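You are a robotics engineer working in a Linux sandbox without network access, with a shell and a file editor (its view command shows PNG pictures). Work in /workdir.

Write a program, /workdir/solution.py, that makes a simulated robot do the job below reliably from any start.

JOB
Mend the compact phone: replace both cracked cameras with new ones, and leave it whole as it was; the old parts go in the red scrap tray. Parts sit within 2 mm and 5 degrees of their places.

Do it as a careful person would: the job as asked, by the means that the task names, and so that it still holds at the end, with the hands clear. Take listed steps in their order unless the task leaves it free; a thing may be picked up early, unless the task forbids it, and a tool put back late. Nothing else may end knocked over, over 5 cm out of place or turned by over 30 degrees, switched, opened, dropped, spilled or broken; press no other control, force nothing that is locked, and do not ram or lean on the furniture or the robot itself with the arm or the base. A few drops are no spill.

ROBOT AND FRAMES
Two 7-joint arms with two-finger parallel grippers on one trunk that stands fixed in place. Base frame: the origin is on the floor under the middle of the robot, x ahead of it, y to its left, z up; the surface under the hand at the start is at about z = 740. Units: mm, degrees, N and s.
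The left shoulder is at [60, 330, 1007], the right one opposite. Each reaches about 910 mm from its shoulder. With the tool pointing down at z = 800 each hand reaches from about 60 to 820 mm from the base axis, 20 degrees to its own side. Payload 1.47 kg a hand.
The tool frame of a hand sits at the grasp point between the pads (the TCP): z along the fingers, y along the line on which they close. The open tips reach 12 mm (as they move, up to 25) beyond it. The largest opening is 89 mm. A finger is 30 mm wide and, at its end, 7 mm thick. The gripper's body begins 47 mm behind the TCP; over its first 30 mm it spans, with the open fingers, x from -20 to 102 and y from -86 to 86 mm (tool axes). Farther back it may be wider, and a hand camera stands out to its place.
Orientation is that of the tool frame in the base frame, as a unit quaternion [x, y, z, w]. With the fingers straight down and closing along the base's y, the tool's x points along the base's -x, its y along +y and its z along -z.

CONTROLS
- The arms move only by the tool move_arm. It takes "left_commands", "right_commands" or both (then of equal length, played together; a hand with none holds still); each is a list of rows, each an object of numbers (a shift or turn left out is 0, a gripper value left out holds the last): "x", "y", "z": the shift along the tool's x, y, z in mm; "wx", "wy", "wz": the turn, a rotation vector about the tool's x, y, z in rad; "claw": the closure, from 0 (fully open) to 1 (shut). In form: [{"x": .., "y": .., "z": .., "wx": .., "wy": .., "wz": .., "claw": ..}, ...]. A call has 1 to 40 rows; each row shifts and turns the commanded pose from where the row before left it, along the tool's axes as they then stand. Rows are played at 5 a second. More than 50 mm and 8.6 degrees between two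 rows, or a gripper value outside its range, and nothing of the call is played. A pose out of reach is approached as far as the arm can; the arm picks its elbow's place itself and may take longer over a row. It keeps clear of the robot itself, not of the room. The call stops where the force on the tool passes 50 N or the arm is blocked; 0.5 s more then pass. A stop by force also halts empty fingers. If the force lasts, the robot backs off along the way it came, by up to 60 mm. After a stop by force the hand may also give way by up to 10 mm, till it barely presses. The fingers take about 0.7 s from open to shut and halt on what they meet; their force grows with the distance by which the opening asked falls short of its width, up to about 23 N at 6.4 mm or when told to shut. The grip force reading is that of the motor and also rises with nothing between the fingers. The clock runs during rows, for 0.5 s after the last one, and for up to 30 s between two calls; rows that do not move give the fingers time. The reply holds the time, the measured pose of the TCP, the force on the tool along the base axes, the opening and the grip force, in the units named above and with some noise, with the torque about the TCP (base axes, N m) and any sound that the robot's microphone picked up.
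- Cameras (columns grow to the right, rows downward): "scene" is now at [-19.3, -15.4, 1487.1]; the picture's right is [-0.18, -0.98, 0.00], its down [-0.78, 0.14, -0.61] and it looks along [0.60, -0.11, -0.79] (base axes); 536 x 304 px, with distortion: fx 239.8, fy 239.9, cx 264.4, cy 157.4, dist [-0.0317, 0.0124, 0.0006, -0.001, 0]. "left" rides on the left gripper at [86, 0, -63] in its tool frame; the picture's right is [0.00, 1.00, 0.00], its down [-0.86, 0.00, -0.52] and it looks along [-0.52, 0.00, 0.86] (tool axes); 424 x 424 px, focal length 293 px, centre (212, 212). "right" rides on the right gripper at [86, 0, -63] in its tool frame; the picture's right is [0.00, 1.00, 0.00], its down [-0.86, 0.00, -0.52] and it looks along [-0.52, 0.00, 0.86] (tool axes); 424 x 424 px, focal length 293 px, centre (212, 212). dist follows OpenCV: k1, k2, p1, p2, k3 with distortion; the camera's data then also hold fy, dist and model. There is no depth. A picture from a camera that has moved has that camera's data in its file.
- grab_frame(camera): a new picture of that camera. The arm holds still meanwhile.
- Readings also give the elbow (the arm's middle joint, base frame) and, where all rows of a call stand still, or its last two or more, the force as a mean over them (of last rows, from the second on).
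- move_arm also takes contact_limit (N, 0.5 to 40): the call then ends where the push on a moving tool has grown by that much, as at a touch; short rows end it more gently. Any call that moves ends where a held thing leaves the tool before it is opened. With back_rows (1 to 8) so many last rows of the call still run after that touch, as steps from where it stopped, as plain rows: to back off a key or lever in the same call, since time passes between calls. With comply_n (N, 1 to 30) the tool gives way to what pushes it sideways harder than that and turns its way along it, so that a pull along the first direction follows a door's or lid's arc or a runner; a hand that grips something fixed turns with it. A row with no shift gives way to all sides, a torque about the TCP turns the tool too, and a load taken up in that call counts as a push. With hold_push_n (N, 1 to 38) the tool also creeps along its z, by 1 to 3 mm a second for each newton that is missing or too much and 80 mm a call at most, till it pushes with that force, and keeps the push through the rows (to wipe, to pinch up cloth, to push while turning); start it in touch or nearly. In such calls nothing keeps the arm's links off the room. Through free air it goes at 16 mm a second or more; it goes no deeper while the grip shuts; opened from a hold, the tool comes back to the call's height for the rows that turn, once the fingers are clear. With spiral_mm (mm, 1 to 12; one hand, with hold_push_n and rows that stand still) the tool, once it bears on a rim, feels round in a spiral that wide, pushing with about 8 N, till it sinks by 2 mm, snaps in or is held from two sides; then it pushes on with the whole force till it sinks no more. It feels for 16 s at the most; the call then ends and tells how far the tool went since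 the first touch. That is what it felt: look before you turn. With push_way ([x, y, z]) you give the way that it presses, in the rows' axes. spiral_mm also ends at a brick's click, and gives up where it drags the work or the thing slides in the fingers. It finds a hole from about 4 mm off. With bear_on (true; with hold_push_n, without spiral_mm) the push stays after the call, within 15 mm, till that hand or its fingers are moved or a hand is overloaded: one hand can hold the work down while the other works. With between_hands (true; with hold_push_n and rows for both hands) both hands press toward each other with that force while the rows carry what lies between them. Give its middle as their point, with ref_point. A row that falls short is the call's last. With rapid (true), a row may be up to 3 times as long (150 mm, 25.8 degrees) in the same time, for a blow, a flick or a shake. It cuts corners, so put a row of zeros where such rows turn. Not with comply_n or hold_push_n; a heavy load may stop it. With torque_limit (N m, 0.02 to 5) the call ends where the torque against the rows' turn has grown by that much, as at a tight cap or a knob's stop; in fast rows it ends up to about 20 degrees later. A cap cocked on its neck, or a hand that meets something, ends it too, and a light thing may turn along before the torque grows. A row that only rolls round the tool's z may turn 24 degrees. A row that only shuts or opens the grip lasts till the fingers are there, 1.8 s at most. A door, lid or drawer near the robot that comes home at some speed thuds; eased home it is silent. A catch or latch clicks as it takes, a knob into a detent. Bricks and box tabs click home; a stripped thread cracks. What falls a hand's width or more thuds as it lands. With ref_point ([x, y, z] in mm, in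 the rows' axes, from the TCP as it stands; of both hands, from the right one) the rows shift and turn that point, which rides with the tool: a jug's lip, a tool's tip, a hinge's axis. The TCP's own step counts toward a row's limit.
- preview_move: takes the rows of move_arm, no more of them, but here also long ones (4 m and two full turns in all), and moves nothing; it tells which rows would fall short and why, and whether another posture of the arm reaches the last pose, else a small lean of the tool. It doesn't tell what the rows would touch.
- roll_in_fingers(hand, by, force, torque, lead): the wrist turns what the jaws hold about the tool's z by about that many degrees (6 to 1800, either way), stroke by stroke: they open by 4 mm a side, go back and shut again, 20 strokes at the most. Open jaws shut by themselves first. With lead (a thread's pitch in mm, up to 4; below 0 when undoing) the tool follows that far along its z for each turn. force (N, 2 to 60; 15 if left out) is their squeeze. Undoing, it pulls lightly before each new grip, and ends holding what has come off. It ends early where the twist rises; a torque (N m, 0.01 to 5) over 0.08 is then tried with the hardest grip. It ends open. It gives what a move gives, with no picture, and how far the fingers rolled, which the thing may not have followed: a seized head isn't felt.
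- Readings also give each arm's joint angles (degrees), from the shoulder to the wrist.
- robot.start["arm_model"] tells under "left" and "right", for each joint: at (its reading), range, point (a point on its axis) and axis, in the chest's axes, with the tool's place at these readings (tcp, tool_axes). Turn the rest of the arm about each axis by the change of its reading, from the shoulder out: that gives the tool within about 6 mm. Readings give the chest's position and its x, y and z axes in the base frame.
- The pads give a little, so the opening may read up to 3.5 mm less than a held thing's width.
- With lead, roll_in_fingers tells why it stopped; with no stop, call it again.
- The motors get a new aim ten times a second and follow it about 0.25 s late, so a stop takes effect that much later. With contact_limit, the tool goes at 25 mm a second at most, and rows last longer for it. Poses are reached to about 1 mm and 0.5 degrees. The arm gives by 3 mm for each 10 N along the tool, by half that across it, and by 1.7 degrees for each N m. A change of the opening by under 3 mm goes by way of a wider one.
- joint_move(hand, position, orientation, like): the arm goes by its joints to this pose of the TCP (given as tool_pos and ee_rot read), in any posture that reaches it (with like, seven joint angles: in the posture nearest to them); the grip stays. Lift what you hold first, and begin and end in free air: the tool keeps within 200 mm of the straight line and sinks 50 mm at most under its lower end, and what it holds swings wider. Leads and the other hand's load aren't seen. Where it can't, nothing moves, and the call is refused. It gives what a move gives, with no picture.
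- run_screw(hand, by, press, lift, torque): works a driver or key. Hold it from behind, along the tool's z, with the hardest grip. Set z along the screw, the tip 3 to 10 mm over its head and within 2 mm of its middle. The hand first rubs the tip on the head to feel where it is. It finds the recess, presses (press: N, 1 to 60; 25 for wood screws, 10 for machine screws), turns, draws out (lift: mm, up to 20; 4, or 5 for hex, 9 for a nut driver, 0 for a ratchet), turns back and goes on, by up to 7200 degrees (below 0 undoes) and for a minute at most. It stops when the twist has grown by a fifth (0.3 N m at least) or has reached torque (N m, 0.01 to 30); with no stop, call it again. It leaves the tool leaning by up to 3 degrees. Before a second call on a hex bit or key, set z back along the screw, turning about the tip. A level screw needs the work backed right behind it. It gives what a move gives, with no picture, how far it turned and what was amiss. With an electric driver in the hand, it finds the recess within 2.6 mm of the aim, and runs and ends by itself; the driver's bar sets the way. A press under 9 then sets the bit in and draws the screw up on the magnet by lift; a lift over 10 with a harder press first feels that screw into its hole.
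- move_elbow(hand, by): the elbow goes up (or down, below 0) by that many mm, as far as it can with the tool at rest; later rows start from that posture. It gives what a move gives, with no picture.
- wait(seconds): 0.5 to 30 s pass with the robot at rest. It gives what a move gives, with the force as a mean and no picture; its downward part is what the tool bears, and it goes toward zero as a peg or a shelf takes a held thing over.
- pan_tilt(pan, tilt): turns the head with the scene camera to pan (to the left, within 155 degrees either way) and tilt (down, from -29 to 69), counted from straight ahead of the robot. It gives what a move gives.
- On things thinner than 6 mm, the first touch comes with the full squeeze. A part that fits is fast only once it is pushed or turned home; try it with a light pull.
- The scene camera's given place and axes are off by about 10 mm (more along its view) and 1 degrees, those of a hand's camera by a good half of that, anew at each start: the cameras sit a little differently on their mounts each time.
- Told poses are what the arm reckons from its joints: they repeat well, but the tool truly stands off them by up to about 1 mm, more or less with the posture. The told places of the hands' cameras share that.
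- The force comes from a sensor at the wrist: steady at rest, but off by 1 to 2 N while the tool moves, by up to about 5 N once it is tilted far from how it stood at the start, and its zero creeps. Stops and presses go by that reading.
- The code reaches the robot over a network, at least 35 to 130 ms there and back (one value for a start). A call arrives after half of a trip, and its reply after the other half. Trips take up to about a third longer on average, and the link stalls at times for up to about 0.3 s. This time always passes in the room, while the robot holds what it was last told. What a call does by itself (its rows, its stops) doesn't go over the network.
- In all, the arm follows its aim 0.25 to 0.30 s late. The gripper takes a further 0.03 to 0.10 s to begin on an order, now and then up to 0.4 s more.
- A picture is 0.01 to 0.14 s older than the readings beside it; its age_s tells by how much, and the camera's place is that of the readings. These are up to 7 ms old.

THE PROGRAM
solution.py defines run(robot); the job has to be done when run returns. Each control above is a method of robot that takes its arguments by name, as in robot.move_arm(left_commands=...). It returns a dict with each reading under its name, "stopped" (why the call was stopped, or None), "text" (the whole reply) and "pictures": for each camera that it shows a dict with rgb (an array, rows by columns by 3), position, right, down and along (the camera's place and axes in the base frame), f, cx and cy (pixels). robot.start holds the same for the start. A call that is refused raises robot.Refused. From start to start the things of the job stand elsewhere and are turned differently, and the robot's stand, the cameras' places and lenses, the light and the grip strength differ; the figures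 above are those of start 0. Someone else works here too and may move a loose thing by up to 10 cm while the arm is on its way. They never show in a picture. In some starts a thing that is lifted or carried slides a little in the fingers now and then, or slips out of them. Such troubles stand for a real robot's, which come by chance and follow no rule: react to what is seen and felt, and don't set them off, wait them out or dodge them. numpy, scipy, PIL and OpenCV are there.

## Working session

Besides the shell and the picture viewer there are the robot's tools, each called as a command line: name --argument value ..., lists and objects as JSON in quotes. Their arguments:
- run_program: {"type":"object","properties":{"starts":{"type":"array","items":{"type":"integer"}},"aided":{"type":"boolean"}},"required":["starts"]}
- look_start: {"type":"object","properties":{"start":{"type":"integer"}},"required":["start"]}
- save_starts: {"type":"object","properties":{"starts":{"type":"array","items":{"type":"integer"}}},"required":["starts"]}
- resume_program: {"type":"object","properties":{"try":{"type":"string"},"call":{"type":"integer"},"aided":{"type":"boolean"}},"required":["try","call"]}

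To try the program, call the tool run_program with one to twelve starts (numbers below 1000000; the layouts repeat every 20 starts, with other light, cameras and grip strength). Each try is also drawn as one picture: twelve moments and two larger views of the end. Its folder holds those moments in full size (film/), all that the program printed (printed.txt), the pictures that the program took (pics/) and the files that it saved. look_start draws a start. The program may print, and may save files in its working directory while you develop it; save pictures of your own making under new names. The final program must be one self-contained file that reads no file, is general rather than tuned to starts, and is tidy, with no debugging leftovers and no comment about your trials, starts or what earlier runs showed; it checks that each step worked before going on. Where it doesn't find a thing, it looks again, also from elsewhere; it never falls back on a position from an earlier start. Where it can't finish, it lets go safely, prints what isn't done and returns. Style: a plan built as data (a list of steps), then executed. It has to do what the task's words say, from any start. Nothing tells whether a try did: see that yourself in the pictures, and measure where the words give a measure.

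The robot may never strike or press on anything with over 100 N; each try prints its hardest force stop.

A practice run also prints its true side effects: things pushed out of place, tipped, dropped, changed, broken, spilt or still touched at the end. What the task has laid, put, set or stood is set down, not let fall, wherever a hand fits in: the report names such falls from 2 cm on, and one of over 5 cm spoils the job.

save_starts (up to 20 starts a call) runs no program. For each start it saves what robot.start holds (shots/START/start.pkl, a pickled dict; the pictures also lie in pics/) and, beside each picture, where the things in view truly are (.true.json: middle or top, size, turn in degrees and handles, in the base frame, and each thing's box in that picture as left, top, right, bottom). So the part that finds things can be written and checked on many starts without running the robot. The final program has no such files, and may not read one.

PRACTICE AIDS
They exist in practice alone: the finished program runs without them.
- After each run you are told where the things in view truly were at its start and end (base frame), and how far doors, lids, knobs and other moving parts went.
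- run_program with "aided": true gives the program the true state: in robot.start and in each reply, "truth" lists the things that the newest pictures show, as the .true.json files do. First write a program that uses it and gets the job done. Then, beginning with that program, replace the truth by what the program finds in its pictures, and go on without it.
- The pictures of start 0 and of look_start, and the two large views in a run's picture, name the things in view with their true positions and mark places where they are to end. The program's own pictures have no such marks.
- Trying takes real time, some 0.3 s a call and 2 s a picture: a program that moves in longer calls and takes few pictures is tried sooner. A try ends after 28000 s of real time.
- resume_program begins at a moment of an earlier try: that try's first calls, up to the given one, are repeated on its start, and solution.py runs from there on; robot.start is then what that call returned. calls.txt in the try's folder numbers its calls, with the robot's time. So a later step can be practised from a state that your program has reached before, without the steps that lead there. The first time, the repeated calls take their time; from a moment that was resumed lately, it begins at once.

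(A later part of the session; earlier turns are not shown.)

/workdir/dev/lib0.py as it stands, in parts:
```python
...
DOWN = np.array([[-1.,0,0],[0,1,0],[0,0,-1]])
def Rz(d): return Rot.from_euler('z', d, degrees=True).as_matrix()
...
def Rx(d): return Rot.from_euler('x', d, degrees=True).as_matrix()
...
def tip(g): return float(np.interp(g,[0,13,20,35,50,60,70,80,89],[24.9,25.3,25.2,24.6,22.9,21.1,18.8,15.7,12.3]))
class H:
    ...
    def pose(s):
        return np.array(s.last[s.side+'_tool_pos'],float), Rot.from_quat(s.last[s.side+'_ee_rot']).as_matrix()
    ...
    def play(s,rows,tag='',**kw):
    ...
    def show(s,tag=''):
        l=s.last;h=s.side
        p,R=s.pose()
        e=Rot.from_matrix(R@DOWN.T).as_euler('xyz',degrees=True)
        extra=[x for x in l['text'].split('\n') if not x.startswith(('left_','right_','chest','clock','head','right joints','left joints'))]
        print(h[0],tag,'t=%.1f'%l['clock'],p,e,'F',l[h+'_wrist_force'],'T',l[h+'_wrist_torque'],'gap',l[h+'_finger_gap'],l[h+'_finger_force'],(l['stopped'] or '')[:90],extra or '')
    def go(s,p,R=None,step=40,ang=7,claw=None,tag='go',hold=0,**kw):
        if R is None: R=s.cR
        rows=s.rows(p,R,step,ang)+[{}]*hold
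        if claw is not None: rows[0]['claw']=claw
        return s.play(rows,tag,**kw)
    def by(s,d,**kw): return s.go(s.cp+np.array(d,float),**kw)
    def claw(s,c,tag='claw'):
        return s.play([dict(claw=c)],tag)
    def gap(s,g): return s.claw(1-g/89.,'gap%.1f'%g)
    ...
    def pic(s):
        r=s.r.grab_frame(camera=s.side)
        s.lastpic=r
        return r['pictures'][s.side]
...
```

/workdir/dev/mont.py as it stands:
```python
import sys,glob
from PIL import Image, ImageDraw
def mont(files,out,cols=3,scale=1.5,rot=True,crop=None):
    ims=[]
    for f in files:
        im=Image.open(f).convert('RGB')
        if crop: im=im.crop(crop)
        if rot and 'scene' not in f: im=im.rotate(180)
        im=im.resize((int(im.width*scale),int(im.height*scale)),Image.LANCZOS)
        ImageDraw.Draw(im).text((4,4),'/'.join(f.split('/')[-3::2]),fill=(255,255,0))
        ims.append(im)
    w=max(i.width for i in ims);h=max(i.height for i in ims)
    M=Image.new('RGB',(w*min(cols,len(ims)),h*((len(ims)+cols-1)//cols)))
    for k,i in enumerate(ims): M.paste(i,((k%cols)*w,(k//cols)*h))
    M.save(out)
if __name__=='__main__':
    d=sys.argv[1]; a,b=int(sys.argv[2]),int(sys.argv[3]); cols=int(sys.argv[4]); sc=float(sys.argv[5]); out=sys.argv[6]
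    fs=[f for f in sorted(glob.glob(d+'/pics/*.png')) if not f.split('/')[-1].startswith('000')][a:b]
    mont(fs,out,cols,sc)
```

View /workdir/pics/m2.png

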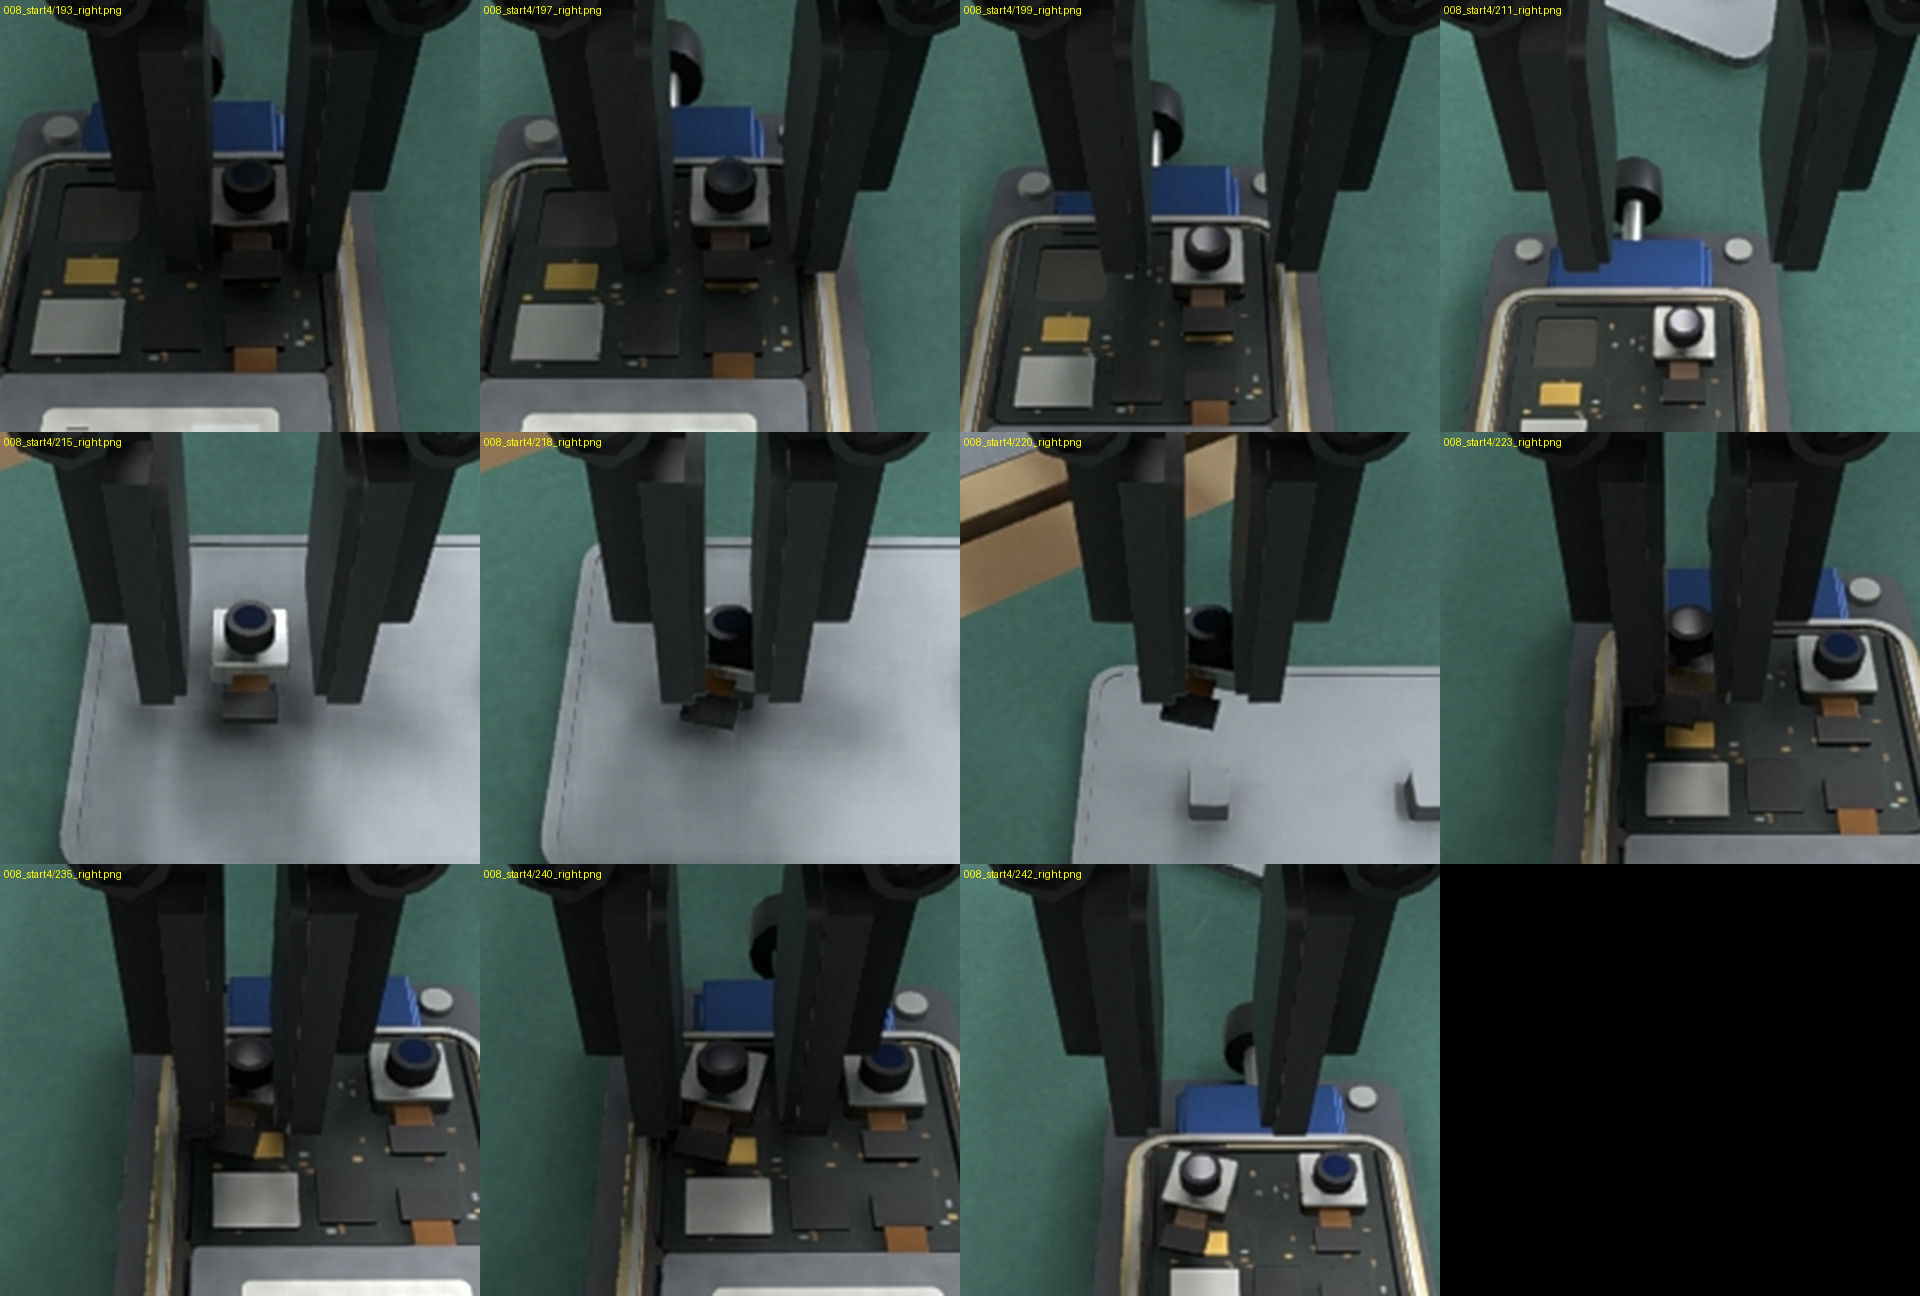

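```bash
cd /workdir; grep -n heard runs/008_start4/printed.txt | sed 's/stopped in row.*heard/... heard/' | cut -c1-250; cat runs/008_start4/calls.txt | sed -n 150,185p | tr '\n' ';'; ls runs/008_start4/film
```

```text
19:r go t=203.3 [ 617.  -101.2  799.5] [  0.     0.16 -89.68] F [0.3, -0.6, 0.6] T [0.09, 0.01, 0.0] gap 0.0 21.8 ... heard: snap', "stopped in row 18 (right hand): the force on the tool changed by as much as was asked; the commanded pose now lies on
47:r push t=234.1 [ 644.3 -101.   796.8] [  0.24   0.08 -89.68] F [-1.9, -1.1, 8.7] T [0.07, 0.06, 0.01] gap 8.4 27.8  ['heard: snap']
150 180.9 s move_arm;151 181.0 s grab_frame;152 182.2 s move_arm;153 183.4 s move_arm;154 184.8 s move_arm;155 186.1 s move_arm;156 187.3 s move_arm;157 188.5 s move_arm;158 189.8 s move_arm;159 191.0 s move_arm;160 192.2 s move_arm;161 193.5 s move_arm;162 193.5 s grab_frame;163 194.8 s move_arm;164 196.0 s move_arm;165 197.0 s move_arm;166 197.1 s grab_frame;167 198.0 s move_arm;168 198.1 s grab_frame;169 199.1 s move_arm;170 203.3 s move_arm;171 204.6 s move_arm;172 205.8 s move_arm;173 207.0 s move_arm;174 208.3 s move_arm;175 209.5 s move_arm;176 210.7 s move_arm;177 211.7 s move_arm;178 213.0 s move_arm;179 213.0 s grab_frame;180 215.3 s move_arm;181 217.1 s move_arm;182 217.2 s grab_frame;183 218.2 s move_arm;184 219.3 s move_arm;185 219.3 s grab_frame;00_92s.png
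01_105s.png
02_111s.png
03_127s.png
04_134s.png
05_150s.png
06_158s.png
07_181s.png
08_191s.png
09_215s.png
10_227s.png
11_241s.png
```

View /workdir/runs/008_start4/film.png

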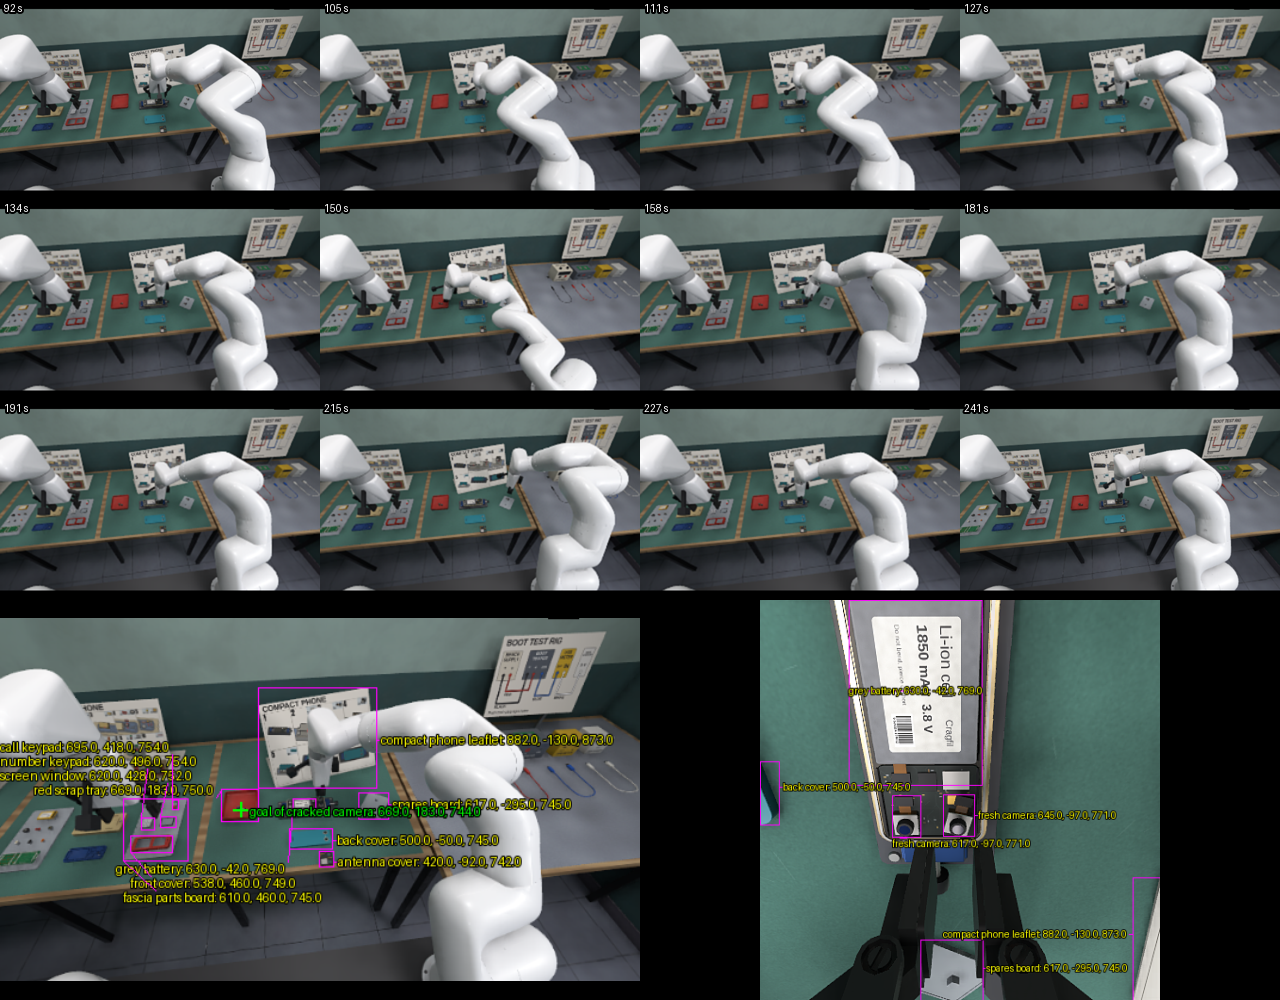

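```bash
cd /workdir; cat > dev/e7.py <<'EOF'
def run(robot):
    h=H(robot,'right')
    R=Rz(-90)@DOWN
    h.go([620,60,860],Rx(15)@R,hold=2,claw=0)
    for i in range(14):
        h.pic(); print(h.lastpic['clock'], [(o['name'][:7],o['centre'],o['yaw'],o['tilt']) for o in h.lastpic['truth'] if o['name'] in('cracked camera','red scrap tray','back cover','antenna cover')])
        robot.wait(seconds=20)
EOF
cat dev/lib0.py dev/e7.py > solution.py
```

```text
(no output)
```

resume_program --try "runs/008_start4" --call 207 --aided true

```text
start 4: the program crashed; ended at 243 s after 2 calls; force stops 0; side effects: none; picture: runs/009_start4/film.png
truly, at the start (base frame, mm): fresh camera middle [599.0, -277.0, 755.0], turned -124.0 degrees; fresh camera middle [640.0, -305.0, 755.0], turned -124.0 degrees; back cover middle [630.0, -50.0, 771.0], turned -90.0 degrees; cracked camera middle [617.0, -97.0, 771.0], turned -90.0 degrees; cracked camera middle [643.0, -97.0, 771.0], turned -90.0 degrees; mend scrap top [680.0, 185.0, 744.0], turned -90.0 degrees; spares board middle [617.0, -295.0, 745.0], turned -124.0 degrees; compact phone leaflet middle [882.0, -130.0, 873.0], turned -78.0 degrees; red scrap tray middle [680.0, 185.0, 750.0], turned -90.0 degrees
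truly, at the end (base frame, mm): grey battery middle [630.0, -42.0, 769.0], turned -90.0 degrees; fresh camera middle [617.0, -97.0, 771.0], turned -90.0 degrees; fresh camera middle [645.0, -97.0, 771.0], turned -104.0 degrees; antenna cover middle [420.0, -92.0, 742.0], turned -90.0 degrees; back cover middle [500.0, -50.0, 745.0], turned -90.0 degrees; cracked camera middle [647.0, 175.0, 748.0], turned -86.0 degrees; cracked camera middle [652.0, 189.0, 750.0], turned 8.0 degrees; mend scrap top [669.0, 183.0, 744.0], turned -91.0 degrees; red scrap tray middle [669.0, 183.0, 750.0], turned -91.0 degrees; compact phone leaflet middle [882.0, -130.0, 873.0], turned -78.0 degrees; front cover middle [538.0, 460.0, 749.0], turned -90.0 degrees; spares board middle [617.0, -295.0, 745.0], turned -124.0 degrees; call keypad middle [695.0, 418.0, 754.0], turned -90.0 degrees; screen window middle [620.0, 428.0, 752.0], turned -90.0 degrees; fascia parts board middle [610.0, 460.0, 745.0], turned -90.0 degrees; number keypad middle [620.0, 496.0, 754.0], turned -90.0 degrees
r go t=243.3 [619.5  60.  859.9] [ -0.33  14.95 -90.04] F [0.0, -0.8, 0.2] T [0.1, -0.01, 0.02] gap 88.8 0.1  
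Traceback (most recent call last):
  File "solution.py", line 70, in run
    h.pic(); print(h.lastpic['clock'], [(o['name'][:7],o['centre'],o['yaw'],o['tilt']) for o in h.lastpic['truth'] if o['name'] in('cracked camera','red scrap tray','back cover','antenna cover')])
                   ~~~~~~~~~^^^^^^^^^
KeyError: 'clock'
```

```bash
cd /workdir; cat runs/009_start4/printed.txt; python3 dev/mont.py runs/009_start4 1 15 5 0.8 pics/m2.png
```

```text
r go t=243.3 [619.5  60.  859.9] [ -0.33  14.95 -90.04] F [0.0, -0.8, 0.2] T [0.1, -0.01, 0.02] gap 88.8 0.1  
Traceback (most recent call last):
  File "solution.py", line 70, in run
    h.pic(); print(h.lastpic['clock'], [(o['name'][:7],o['centre'],o['yaw'],o['tilt']) for o in h.lastpic['truth'] if o['name'] in('cracked camera','red scrap tray','back cover','antenna cover')])
                   ~~~~~~~~~^^^^^^^^^
KeyError: 'clock'
```

```bash
cd /workdir; cat > dev/e7.py <<'EOF'
def run(robot):
    h=H(robot,'right')
    R=Rz(-90)@DOWN
    h.go([620,60,860],Rx(15)@R,hold=2)
    for i in range(14):
        h.pic(); print(i*10, [(o['name'][:7],o['centre'],o['yaw'],o['tilt']) for o in h.lastpic['truth'] if o['name'] in('cracked camera','red scrap tray')])
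        r=robot.wait(seconds=10)
        if 'heard' in r['text']: print([x for x in r['text'].split('\n') if 'heard' in x])
    print(h.lastpic.keys(), h.lastpic['text'])
EOF
cat dev/lib0.py dev/e7.py > solution.py
```

```text
(no output)
```

resume_program --try "runs/007_start4" --call 151 --aided true

```text
start 4: the program ran to its end; ended at 333 s after 29 calls; force stops 0; side effects: mend camera0 is still touched; picture: runs/010_start4/film.png
truly, at the start (base frame, mm): fresh camera middle [599.0, -277.0, 755.0], turned -124.0 degrees; fresh camera middle [640.0, -305.0, 755.0], turned -124.0 degrees; back cover middle [630.0, -50.0, 771.0], turned -90.0 degrees; cracked camera middle [617.0, -97.0, 771.0], turned -90.0 degrees; cracked camera middle [643.0, -97.0, 771.0], turned -90.0 degrees; mend scrap top [680.0, 185.0, 744.0], turned -90.0 degrees; spares board middle [617.0, -295.0, 745.0], turned -124.0 degrees; compact phone leaflet middle [882.0, -130.0, 873.0], turned -78.0 degrees; red scrap tray middle [680.0, 185.0, 750.0], turned -90.0 degrees
truly, at the end (base frame, mm): grey battery middle [630.0, -42.0, 769.0], turned -90.0 degrees; fresh camera middle [620.0, 71.0, 841.0], turned -90.0 degrees; antenna cover middle [420.0, -92.0, 742.0], turned -90.0 degrees; back cover middle [500.0, -50.0, 745.0], turned -90.0 degrees; cracked camera middle [647.0, 175.0, 748.0], turned -86.0 degrees; cracked camera middle [652.0, 189.0, 750.0], turned 8.0 degrees; mend scrap top [669.0, 183.0, 744.0], turned -91.0 degrees; red scrap tray middle [669.0, 183.0, 750.0], turned -91.0 degrees; compact phone leaflet middle [882.0, -130.0, 873.0], turned -78.0 degrees; front cover middle [538.0, 460.0, 749.0], turned -90.0 degrees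; spares board middle [617.0, -295.0, 745.0], turned -124.0 degrees; call keypad middle [695.0, 418.0, 754.0], turned -90.0 degrees; screen window middle [620.0, 428.0, 752.0], turned -90.0 degrees; fascia parts board middle [610.0, 460.0, 745.0], turned -90.0 degrees; number keypad middle [620.0, 496.0, 754.0], turned -90.0 degrees; small screen middle [695.0, 488.0, 753.0], turned -90.0 degrees
r go t=183.0 [619.5  60.6 860.6] [  0.04  15.11 -89.67] F [0.3, -0.5, -0.1] T [0.06, 0.02, 0.03] gap 13.2 28.6  
0 [('cracked', [647.0, 175.0, 748.0], -86.0, 0), ('cracked', [652.0, 189.0, 750.0], 8.0, 6), ('red scr', [669.0, 183.0, 750.0], -91.0, 0)]
10 [('cracked', [647.0, 175.0, 748.0], -86.0, 0), ('cracked', [652.0, 189.0, 750.0], 8.0, 6), ('red scr', [669.0, 183.0, 750.0], -91.0, 0)]
20 [('cracked', [647.0, 175.0, 748.0], -86.0, 0), ('cracked', [652.0, 189.0, 750.0], 8.0, 6), ('red scr', [669.0, 183.0, 750.0], -91.0, 0)]
30 [('cracked', [647.0, 175.0, 748.0], -86.0, 0), ('cracked', [652.0, 189.0, 750.0], 8.0, 6), ('red scr', [669.0, 183.0, 750.0], -91.0, 0)]
40 [('cracked', [647.0, 175.0, 748.0], -86.0, 0), ('cracked', [652.0, 189.0, 750.0], 8.0, 6), ('red scr', [669.0, 183.0, 750.0], -91.0, 0)]
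50 [('cracked', [647.0, 175.0, 748.0], -86.0, 0), ('cracked', [652.0, 189.0, 750.0], 8.0, 6), ('red scr', [669.0, 183.0, 750.0], -91.0, 0)]
60 [('cracked', [647.0, 175.0, 748.0], -86.0, 0), ('cracked', [652.0, 189.0, 750.0], 8.0, 6), ('red scr', [669.0, 183.0, 750.0], -91.0, 0)]
70 [('cracked', [647.0, 175.0, 748.0], -86.0, 0), ('cracked', [652.0, 189.0, 750.0], 8.0, 6), ('red scr', [669.0, 183.0, 750.0], -91.0, 0)]
80 [('cracked', [647.0, 175.0, 748.0], -86.0, 0), ('cracked', [652.0, 189.0, 750.0], 8.0, 6), ('red scr', [669.0, 183.0, 750.0], -91.0, 0)]
90 [('cracked', [647.0, 175.0, 748.0], -86.0, 0), ('cracked', [652.0, 189.0, 750.0], 8.0, 6), ('red scr', [669.0, 183.0, 750.0], -91.0, 0)]
100 [('cracked', [647.0, 175.0, 748.0], -86.0, 0), ('cracked', [652.0, 189.0, 750.0], 8.0, 6), ('red scr', [669.0, 183.0, 750.0], -91.0, 0)]
110 [('cracked', [647.0, 175.0, 748.0], -86.0, 0), ('cracked', [652.0, 189.0, 750.0], 8.0, 6), ('red scr', [669.0, 183.0, 750.0], -91.0, 0)]
120 [('cracked', [647.0, 175.0, 748.0], -86.0, 0), ('cracked', [652.0, 189.0, 750.0], 8.0, 6), ('red scr', [669.0, 183.0, 750.0], -91.0, 0)]
130 [('cracked', [647.0, 175.0, 748.0], -86.0, 0), ('cracked', [652.0, 189.0, 750.0], 8.0, 6), ('red scr', [669.0, 183.0, 750.0], -91.0, 0)]
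dict_keys(['stopped', 'text', 'taken', 'truth', 'pictures']) taken
```

```bash
cd /workdir; cat runs/010_start4/printed.txt; python3 dev/mont.py runs/010_start4 1 15 5 0.8 pics/m2.png
```

```text
r go t=183.0 [619.5  60.6 860.6] [  0.04  15.11 -89.67] F [0.3, -0.5, -0.1] T [0.06, 0.02, 0.03] gap 13.2 28.6  
0 [('cracked', [647.0, 175.0, 748.0], -86.0, 0), ('cracked', [652.0, 189.0, 750.0], 8.0, 6), ('red scr', [669.0, 183.0, 750.0], -91.0, 0)]
10 [('cracked', [647.0, 175.0, 748.0], -86.0, 0), ('cracked', [652.0, 189.0, 750.0], 8.0, 6), ('red scr', [669.0, 183.0, 750.0], -91.0, 0)]
20 [('cracked', [647.0, 175.0, 748.0], -86.0, 0), ('cracked', [652.0, 189.0, 750.0], 8.0, 6), ('red scr', [669.0, 183.0, 750.0], -91.0, 0)]
30 [('cracked', [647.0, 175.0, 748.0], -86.0, 0), ('cracked', [652.0, 189.0, 750.0], 8.0, 6), ('red scr', [669.0, 183.0, 750.0], -91.0, 0)]
40 [('cracked', [647.0, 175.0, 748.0], -86.0, 0), ('cracked', [652.0, 189.0, 750.0], 8.0, 6), ('red scr', [669.0, 183.0, 750.0], -91.0, 0)]
50 [('cracked', [647.0, 175.0, 748.0], -86.0, 0), ('cracked', [652.0, 189.0, 750.0], 8.0, 6), ('red scr', [669.0, 183.0, 750.0], -91.0, 0)]
60 [('cracked', [647.0, 175.0, 748.0], -86.0, 0), ('cracked', [652.0, 189.0, 750.0], 8.0, 6), ('red scr', [669.0, 183.0, 750.0], -91.0, 0)]
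70 [('cracked', [647.0, 175.0, 748.0], -86.0, 0), ('cracked', [652.0, 189.0, 750.0], 8.0, 6), ('red scr', [669.0, 183.0, 750.0], -91.0, 0)]
80 [('cracked', [647.0, 175.0, 748.0], -86.0, 0), ('cracked', [652.0, 189.0, 750.0], 8.0, 6), ('red scr', [669.0, 183.0, 750.0], -91.0, 0)]
90 [('cracked', [647.0, 175.0, 748.0], -86.0, 0), ('cracked', [652.0, 189.0, 750.0], 8.0, 6), ('red scr', [669.0, 183.0, 750.0], -91.0, 0)]
100 [('cracked', [647.0, 175.0, 748.0], -86.0, 0), ('cracked', [652.0, 189.0, 750.0], 8.0, 6), ('red scr', [669.0, 183.0, 750.0], -91.0, 0)]
110 [('cracked', [647.0, 175.0, 748.0], -86.0, 0), ('cracked', [652.0, 189.0, 750.0], 8.0, 6), ('red scr', [669.0, 183.0, 750.0], -91.0, 0)]
120 [('cracked', [647.0, 175.0, 748.0], -86.0, 0), ('cracked', [652.0, 189.0, 750.0], 8.0, 6), ('red scr', [669.0, 183.0, 750.0], -91.0, 0)]
130 [('cracked', [647.0, 175.0, 748.0], -86.0, 0), ('cracked', [652.0, 189.0, 750.0], 8.0, 6), ('red scr', [669.0, 183.0, 750.0], -91.0, 0)]
dict_keys(['stopped', 'text', 'taken', 'truth', 'pictures']) taken
```

```bash
cd /workdir; sed -i "s/extra=\[x for x in l\['text'\].split('\\\\n') if not x.startswith((/extra=[x[:110] for x in l['text'].split('\\\\n') if not x.startswith(('stopped',/; s/(l\['stopped'\] or '')\[:90\]/(l['stopped'] or '')[:17]/" dev/lib0.py; grep -n "extra" dev/lib0.py; cat > dev/e8.py <<'EOF'
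def brief(h,name):
    h.pic(); print('      TRUTH',[(o['centre'],o['yaw'],o['tilt'],o['foot_top_z']) for o in h.lastpic['truth'] if o['name']==name])
def trial(h,home,R,off,name,F):
    print('--- offset',off)
    p=home+[off[0],off[1],0]; RR=Rz(off[2])@R
    h.go(home+[0,0,12],R,step=5,tag='up')
    h.go(p+[0,0,12],RR,tag='over')
    h.go(p+[0,0,-2],RR,step=0.8,contact_limit=2,tag='touch')
    h.play([{}]*8,'push',hold_push_n=F)
    brief(h,name)
def run(robot):
    h=H(robot,'right'); l=H(robot,'left')
    l.go([400,330,1050],DOWN)
    R=Rz(-90)@DOWN
    h.go([630,-50,900],R,claw=1-72/89)
    h.go([630,-50,820],R,hold=1)
    h.go([630,-50,768+tip(60)],R,step=10,hold=2)
    h.claw(1); h.play([{}]*2); home=h.pose()[0]
    for off in [(0,0,0),(1,0,0),(0,1,0),(-2,0,0),(0,-2,0),(0,0,1.5),(3,0,0)]:
        trial(h,home,R,off,'back cover',14)
    h.go(home+[0,0,30],R,step=5)
    h.go([525,20,820]); h.go([525,20,775],step=20)
    h.by([0,0,-20],step=1.5,contact_limit=3); h.gap(72); h.by([0,0,60])
    h.go([630,-91,830],R,claw=1-54/89,hold=2)
    h.go([630,-91,768.6+tip(46)],R,step=10,hold=2)
    h.claw(1); h.play([{}]*2); home=h.pose()[0]
    for off in [(0,0,0),(1,0,0),(0,1,0),(-2,0,0),(0,-2,0),(0,0,3),(0,2,0)]:
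        trial(h,home,R,off,'antenna cover',10)
EOF
cat dev/lib0.py dev/e8.py > solution.py
```

```text
43:        extra=[x[:110] for x in l['text'].split('\n') if not x.startswith(('stopped','left_','right_','chest','clock','head','right joints','left joints'))]
44:        print(h[0],tag,'t=%.1f'%l['clock'],p,e,'F',l[h+'_wrist_force'],'T',l[h+'_wrist_torque'],'gap',l[h+'_finger_gap'],l[h+'_finger_force'],(l['stopped'] or '')[:17],extra or '')
```

run_program --starts '[4]' --aided true

```text
start 4: the program ran to its end; ended at 113 s after 86 calls; force stops 0; side effects: mend antenna is still touched; picture: runs/011_start4/film.png
truly, at the start (base frame, mm): fresh camera middle [599.0, -277.0, 755.0], turned -124.0 degrees; fresh camera middle [640.0, -305.0, 755.0], turned -124.0 degrees; back cover middle [630.0, -50.0, 771.0], turned -90.0 degrees; cracked camera middle [617.0, -97.0, 771.0], turned -90.0 degrees; cracked camera middle [643.0, -97.0, 771.0], turned -90.0 degrees; mend scrap top [680.0, 185.0, 744.0], turned -90.0 degrees; spares board middle [617.0, -295.0, 745.0], turned -124.0 degrees; compact phone leaflet middle [882.0, -130.0, 873.0], turned -78.0 degrees; red scrap tray middle [680.0, 185.0, 750.0], turned -90.0 degrees
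truly, at the end (base frame, mm): grey battery middle [630.0, -42.0, 769.0], turned -90.0 degrees; antenna cover middle [630.0, -89.0, 774.0], turned -90.0 degrees; back cover middle [525.0, 19.0, 745.0], turned -90.0 degrees; cracked camera middle [617.0, -97.0, 771.0], turned -95.0 degrees; cracked camera middle [643.0, -97.0, 771.0], turned -86.0 degrees; mend scrap top [680.0, 185.0, 744.0], turned -90.0 degrees; spares board middle [617.0, -295.0, 745.0], turned -124.0 degrees; compact phone leaflet middle [882.0, -130.0, 873.0], turned -78.0 degrees; red scrap tray middle [680.0, 185.0, 750.0], turned -90.0 degrees; front cover middle [538.0, 460.0, 749.0], turned -90.0 degrees; screen window middle [620.0, 428.0, 752.0], turned -90.0 degrees; fascia parts board middle [610.0, 460.0, 745.0], turned -90.0 degrees; number keypad middle [620.0, 496.0, 754.0], turned -90.0 degrees; call keypad middle [695.0, 418.0, 754.0], turned -90.0 degrees; small screen middle [695.0, 488.0, 753.0], turned -90.0 degrees
0.3, 0.1, 0.3] T [-0.02, 0.06, 0.0] gap 46.0 27.5 stopped in row 6  
r push t=88.9 [630.4 -91.6 791.9] [ -0.24   0.08 -90.  ] F [-4.9, -1.3, 11.1] T [-0.14, 0.31, -0.02] gap 46.0 27.2  
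      TRUTH [([630.0, -91.0, 770.0], -90.0, 0, [767.0, 773.0])]
--- offset (-2, 0, 0)
r up t=90.2 [630.4 -91.6 798. ] [ -0.24   0.08 -90.  ] F [0.3, -0.5, -0.3] T [0.07, 0.03, -0.01] gap 46.0 28.0  
r over t=91.1 [628.1 -91.3 797.8] [ -0.16   0.   -90.  ] F [0.1, 0.3, -0.2] T [-0.05, 0.01, 0.0] gap 46.0 27.6  
r touch t=92.8 [628.4 -91.9 795.6] [ -0.16   0.   -89.92] F [0.9, 0.0, 0.2] T [-0.01, 0.09, 0.0] gap 46.0 27.9 stopped in row 6  
r push t=95.1 [629.7 -91.4 792. ] [  0.16   0.   -90.  ] F [-3.0, -1.5, 10.1] T [-0.04, 0.09, 0.0] gap 46.0 27.7  
      TRUTH [([630.0, -91.0, 770.0], -90.0, 0, [767.0, 773.0])]
--- offset (0, -2, 0)
r up t=96.4 [628.  -91.8 797.4] [ -0.16   0.   -90.  ] F [0.9, -0.2, -0.7] T [0.03, 0.02, 0.0] gap 46.0 27.4  ['heard: pop, pop']
r over t=97.2 [628.1 -94.1 797.7] [ -0.08   0.08 -90.  ] F [0.7, 0.4, -0.4] T [0.01, 0.04, 0.01] gap 46.0 27.4  
r touch t=98.7 [628.2 -94.2 796.6] [ -0.16   0.   -90.  ] F [0.1, -0.1, 1.1] T [0.02, 0.0, -0.01] gap 46.0 27.8 stopped in row 4  
r push t=100.9 [629.1 -94.  795.2] [  0.     0.16 -90.  ] F [-1.8, -0.3, 9.4] T [0.0, 0.16, -0.01] gap 46.0 27.5  ['heard: snap, snap']
      TRUTH [([629.0, -93.0, 774.0], -90.0, 0, [771.0, 776.0])]
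--- offset (0, 0, 3)
r up t=102.0 [628.9 -91.9 797. ] [ -0.16   0.   -90.  ] F [-0.1, -0.3, 0.2] T [0.05, -0.01, -0.01] gap 46.0 27.6  
r over t=103.0 [628.8 -92.  797.5] [  0.   0. -87.] F [0.4, 0.0, 0.4] T [-0.02, 0.04, 0.0] gap 46.0 27.0  
r touch t=104.6 [628.9 -92.8 795.4] [  0.   0. -87.] F [0.3, -0.2, 0.9] T [0.03, 0.01, 0.0] gap 46.0 27.4 stopped in row 5  
r push t=106.9 [629.4 -92.6 795.3] [  0.   0. -87.] F [-2.0, -1.1, 9.7] T [-0.04, 0.2, 0.0] gap 46.0 27.9  
      TRUTH [([629.0, -92.0, 774.0], -87.0, 0, [771.0, 776.0])]
--- offset (0, 2, 0)
r up t=108.0 [629.4 -91.4 798.4] [ -0.24  -0.08 -90.  ] F [0.5, -0.2, 0.4] T [0.03, 0.05, 0.0] gap 46.0 27.3  
r over t=108.8 [629.4 -89.2 798.2] [ -0.24  -0.08 -89.92] F [0.4, 0.1, 0.2] T [-0.01, 0.05, 0.0] gap 46.0 27.4  
r touch t=110.5 [629.3 -89.4 795.2] [ -0.24  -0.08 -89.92] F [0.5, -0.3, 0.4] T [0.04, 0.04, 0.0] gap 46.0 27.9 stopped in row 6  
r push t=112.8 [629.8 -89.2 795.2] [ -0.16  -0.16 -90.  ] F [-3.7, -0.6, 9.6] T [-0.09, 0.16, -0.07] gap 46.0 28.3  
      TRUTH [([630.0, -89.0, 774.0], -90.0, 0, [771.0, 776.0])]
```

```bash
cd /workdir; cat runs/011_start4/printed.txt | grep -v "r over" | sed 's/ T \[[^]]*\]//' | cut -c1-220
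```

```text
l go t=1.8 [ 399.   330.5 1049.8] [-0.34  0.    0.11] F [-0.1, 0.0, 0.1] gap 88.8 0.1  
r go t=5.0 [629.9 -50.5 899.2] [ -0.24  -0.24 -90.16] F [0.4, -0.6, 0.3] gap 72.0 0.1  
r go t=6.3 [629.9 -49.8 819.5] [ -0.08  -0.08 -90.  ] F [0.5, -0.2, 0.1] gap 72.0 0.0  
r go t=8.1 [629.6 -49.3 788.9] [ -0.08  -0.08 -90.  ] F [0.3, -0.5, 0.1] gap 72.0 0.0  
r claw t=9.7 [630.  -49.4 789.3] [  0.   0. -90.] F [0.1, -0.5, 0.1] gap 60.0 27.7  
r  t=10.7 [630.  -49.4 789.3] [  0.   0. -90.] F [0.1, -0.6, 0.2] gap 60.0 27.7  
--- offset (0, 0, 0)
r up t=11.9 [629.8 -48.8 801.6] [ -0.08  -0.08 -90.  ] F [-0.2, 0.2, 0.0] gap 60.0 27.7  ['heard: pop']
r touch t=16.6 [629.9 -48.9 790.3] [ -0.08  -0.08 -90.  ] F [0.3, -0.5, 0.5] gap 60.0 27.3 stopped in row 16 
r push t=18.9 [630.1 -49.6 789.2] [ -0.08  -0.08 -90.16] F [-6.9, -2.7, 13.1] gap 60.0 27.5  ['heard: snap']
      TRUTH [([630.0, -50.0, 771.0], -90.0, 0, [766.0, 775.0])]
--- offset (1, 0, 0)
r up t=20.2 [630.  -49.6 789.2] [ -0.08  -0.08 -90.16] F [3.0, -1.2, -5.7] gap 60.0 27.8  
r touch t=22.2 [630.  -49.6 789.2] [ -0.08  -0.08 -90.16] F [-1.1, -1.5, -1.6] gap 60.0 28.2 stopped in row 3  
r push t=24.4 [630.1 -49.6 789.2] [ -0.08  -0.08 -90.16] F [-11.6, -5.3, 13.5] gap 60.0 28.1  
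      TRUTH [([630.0, -50.0, 771.0], -90.0, 0, [766.0, 775.0])]
--- offset (0, 1, 0)
r up t=25.8 [630.  -49.6 789.2] [ -0.08  -0.08 -90.16] F [-1.5, -1.8, -6.6] gap 60.0 27.4  
r touch t=27.7 [630.  -49.6 789.2] [ -0.08  -0.08 -90.16] F [-3.0, -2.5, -1.0] gap 60.0 27.5 stopped in row 3  
r push t=29.9 [630.1 -49.6 789.2] [ -0.08  -0.08 -90.16] F [-13.9, -6.6, 13.4] gap 60.0 27.3  
      TRUTH [([630.0, -50.0, 771.0], -90.0, 0, [766.0, 775.0])]
--- offset (-2, 0, 0)
r up t=31.3 [630.1 -49.6 789.2] [ -0.08  -0.08 -90.16] F [-3.4, -2.7, -5.8] gap 60.0 27.6  
r touch t=33.8 [628.6 -47.  791.7] [  0.    -0.16 -90.  ] F [0.2, -0.6, 0.9] gap 60.0 27.4 stopped in row 5  
r push t=36.1 [629.9 -46.9 790.2] [  0.08  -0.24 -90.16] F [-4.7, -1.4, 14.2] gap 60.0 27.9  
      TRUTH [([630.0, -48.0, 772.0], -90.0, 1, [766.0, 778.0])]
--- offset (0, -2, 0)
r up t=37.4 [627.9 -49.5 792.3] [  0.     0.16 -89.68] F [0.2, -0.9, -0.2] gap 60.0 27.2  
r touch t=39.8 [629.2 -51.6 791. ] [  0.     0.32 -89.84] F [0.2, -0.4, 0.2] gap 60.0 27.5 stopped in row 5  
r push t=42.0 [630.5 -50.1 790.1] [  0.08   0.57 -89.59] F [-3.1, -0.4, 12.9] gap 60.0 27.4  
      TRUTH [([630.0, -51.0, 772.0], -90.0, 0, [767.0, 777.0])]
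--- offset (0, 0, 1.5)
r up t=43.3 [628.7 -50.4 790.8] [  0.08   0.24 -90.16] F [2.7, 1.4, -0.5] gap 60.0 27.8  ['heard: pop, pop']
r touch t=45.5 [629.  -50.2 791. ] [  0.16  -0.   -88.38] F [1.6, 1.3, -0.1] gap 60.0 27.5 stopped in row 4  ['heard: snap']
r push t=47.7 [629.4 -50.  789.9] [  0.17   0.48 -88.38] F [-3.9, -1.3, 13.7] gap 60.0 27.8  ['heard: pop']
      TRUTH [([629.0, -51.0, 772.0], -88.0, 0, [767.0, 777.0])]
--- offset (3, 0, 0)
r up t=49.0 [628.4 -50.5 791.9] [  0.     0.   -89.68] F [0.0, -0.3, -0.2] gap 60.0 27.5  
r touch t=51.3 [630.7 -49.8 790.9] [  0.     0.   -89.68] F [-0.9, -0.3, 0.4] gap 60.0 27.9 stopped in row 5  ['heard: snap']
r push t=53.6 [631.7 -49.3 790.7] [  0.     0.   -89.84] F [-6.9, -0.9, 13.6] gap 60.0 28.1  ['heard: snap']
      TRUTH [([632.0, -50.0, 773.0], -90.0, 1, [767.0, 778.0])]
r go t=55.5 [629.4 -50.8 810.7] [  0.     0.   -89.68] F [0.2, 0.0, 0.4] gap 60.0 27.9  
r go t=57.0 [524.4  19.5 811.4] [  0.     0.   -89.68] F [0.0, 0.0, -0.3] gap 60.0 27.3  
r go t=58.3 [524.6  19.6 766.6] [  0.08   0.08 -89.68] F [-0.1, -0.4, 0.3] gap 60.0 28.1  
r go t=59.8 [524.4  19.9 763.2] [  0.08   0.08 -89.68] F [0.1, -0.5, 0.7] gap 60.0 27.5 stopped in row 4  
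r gap72.0 t=60.8 [524.2  18.6 762.8] [  0.     0.16 -89.84] F [0.1, -0.5, 0.1] gap 72.0 0.0  
r go t=62.0 [524.8  19.5 823.5] [  0.08   0.24 -89.84] F [0.1, -0.1, 0.2] gap 72.4 0.0  
r go t=63.8 [630.5 -91.6 830.1] [  0.08   0.08 -89.84] F [0.3, -0.3, 0.3] gap 54.0 0.1  
r go t=65.6 [629.8 -92.  791.8] [  0.     0.16 -89.84] F [0.1, -0.2, 0.1] gap 54.0 0.2  
r claw t=67.2 [629.8 -92.  792. ] [  0.     0.16 -90.  ] F [0.4, -0.1, 0.3] gap 46.0 27.4  
r  t=68.2 [629.8 -92.  792. ] [  0.     0.16 -90.  ] F [0.4, -0.1, 0.3] gap 46.0 27.9  
--- offset (0, 0, 0)
r up t=69.6 [630.2 -92.7 804.3] [  0.     0.16 -90.  ] F [0.3, 0.2, -0.3] gap 46.0 28.0  ['heard: pop']
r touch t=74.5 [629.9 -92.  792.2] [ -0.08   0.24 -89.84] F [0.3, 0.4, -0.1] gap 46.0 27.3 stopped in row 17 ['heard: snap']
r push t=76.8 [630.  -91.9 792.2] [ -0.16   0.   -90.  ] F [-5.8, -1.2, 10.3] gap 46.0 27.7  
      TRUTH [([630.0, -91.0, 770.0], -90.0, 0, [767.0, 772.0])]
--- offset (1, 0, 0)
r up t=78.1 [629.8 -91.9 798.6] [  0.     0.16 -89.84] F [0.3, -0.1, 0.3] gap 46.0 26.9  ['heard: pop']
r touch t=80.6 [630.7 -92.3 795.8] [  0.     0.16 -90.  ] F [-0.1, -0.1, 0.2] gap 46.0 27.6 stopped in row 5  
r push t=82.8 [629.9 -91.9 792. ] [ -0.16   0.   -90.  ] F [-7.5, -1.8, 10.7] gap 46.0 27.9  ['heard: snap']
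      TRUTH [([630.0, -91.0, 770.0], -90.0, 0, [767.0, 772.0])]
--- offset (0, 1, 0)
r up t=84.1 [630.4 -92.6 798.5] [  0.     0.16 -89.84] F [0.4, -0.1, 0.1] gap 46.0 27.5  ['heard: pop']
r touch t=86.7 [630.6 -91.4 795.3] [  0.     0.16 -89.84] F [0.3, 0.1, 0.3] gap 46.0 27.5 stopped in row 6  
r push t=88.9 [630.4 -91.6 791.9] [ -0.24   0.08 -90.  ] F [-4.9, -1.3, 11.1] gap 46.0 27.2  
      TRUTH [([630.0, -91.0, 770.0], -90.0, 0, [767.0, 773.0])]
--- offset (-2, 0, 0)
r up t=90.2 [630.4 -91.6 798. ] [ -0.24   0.08 -90.  ] F [0.3, -0.5, -0.3] gap 46.0 28.0  
r touch t=92.8 [628.4 -91.9 795.6] [ -0.16   0.   -89.92] F [0.9, 0.0, 0.2] gap 46.0 27.9 stopped in row 6  
r push t=95.1 [629.7 -91.4 792. ] [  0.16   0.   -90.  ] F [-3.0, -1.5, 10.1] gap 46.0 27.7  
      TRUTH [([630.0, -91.0, 770.0], -90.0, 0, [767.0, 773.0])]
--- offset (0, -2, 0)
r up t=96.4 [628.  -91.8 797.4] [ -0.16   0.   -90.  ] F [0.9, -0.2, -0.7] gap 46.0 27.4  ['heard: pop, pop']
r touch t=98.7 [628.2 -94.2 796.6] [ -0.16   0.   -90.  ] F [0.1, -0.1, 1.1] gap 46.0 27.8 stopped in row 4  
r push t=100.9 [629.1 -94.  795.2] [  0.     0.16 -90.  ] F [-1.8, -0.3, 9.4] gap 46.0 27.5  ['heard: snap, snap']
      TRUTH [([629.0, -93.0, 774.0], -90.0, 0, [771.0, 776.0])]
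--- offset (0, 0, 3)
r up t=102.0 [628.9 -91.9 797. ] [ -0.16   0.   -90.  ] F [-0.1, -0.3, 0.2] gap 46.0 27.6  
r touch t=104.6 [628.9 -92.8 795.4] [  0.   0. -87.] F [0.3, -0.2, 0.9] gap 46.0 27.4 stopped in row 5  
r push t=106.9 [629.4 -92.6 795.3] [  0.   0. -87.] F [-2.0, -1.1, 9.7] gap 46.0 27.9  
      TRUTH [([629.0, -92.0, 774.0], -87.0, 0, [771.0, 776.0])]
--- offset (0, 2, 0)
r up t=108.0 [629.4 -91.4 798.4] [ -0.24  -0.08 -90.  ] F [0.5, -0.2, 0.4] gap 46.0 27.3  
r touch t=110.5 [629.3 -89.4 795.2] [ -0.24  -0.08 -89.92] F [0.5, -0.3, 0.4] gap 46.0 27.9 stopped in row 6  
r push t=112.8 [629.8 -89.2 795.2] [ -0.16  -0.16 -90.  ] F [-3.7, -0.6, 9.6] gap 46.0 28.3  
      TRUTH [([630.0, -89.0, 774.0], -90.0, 0, [771.0, 776.0])]
```

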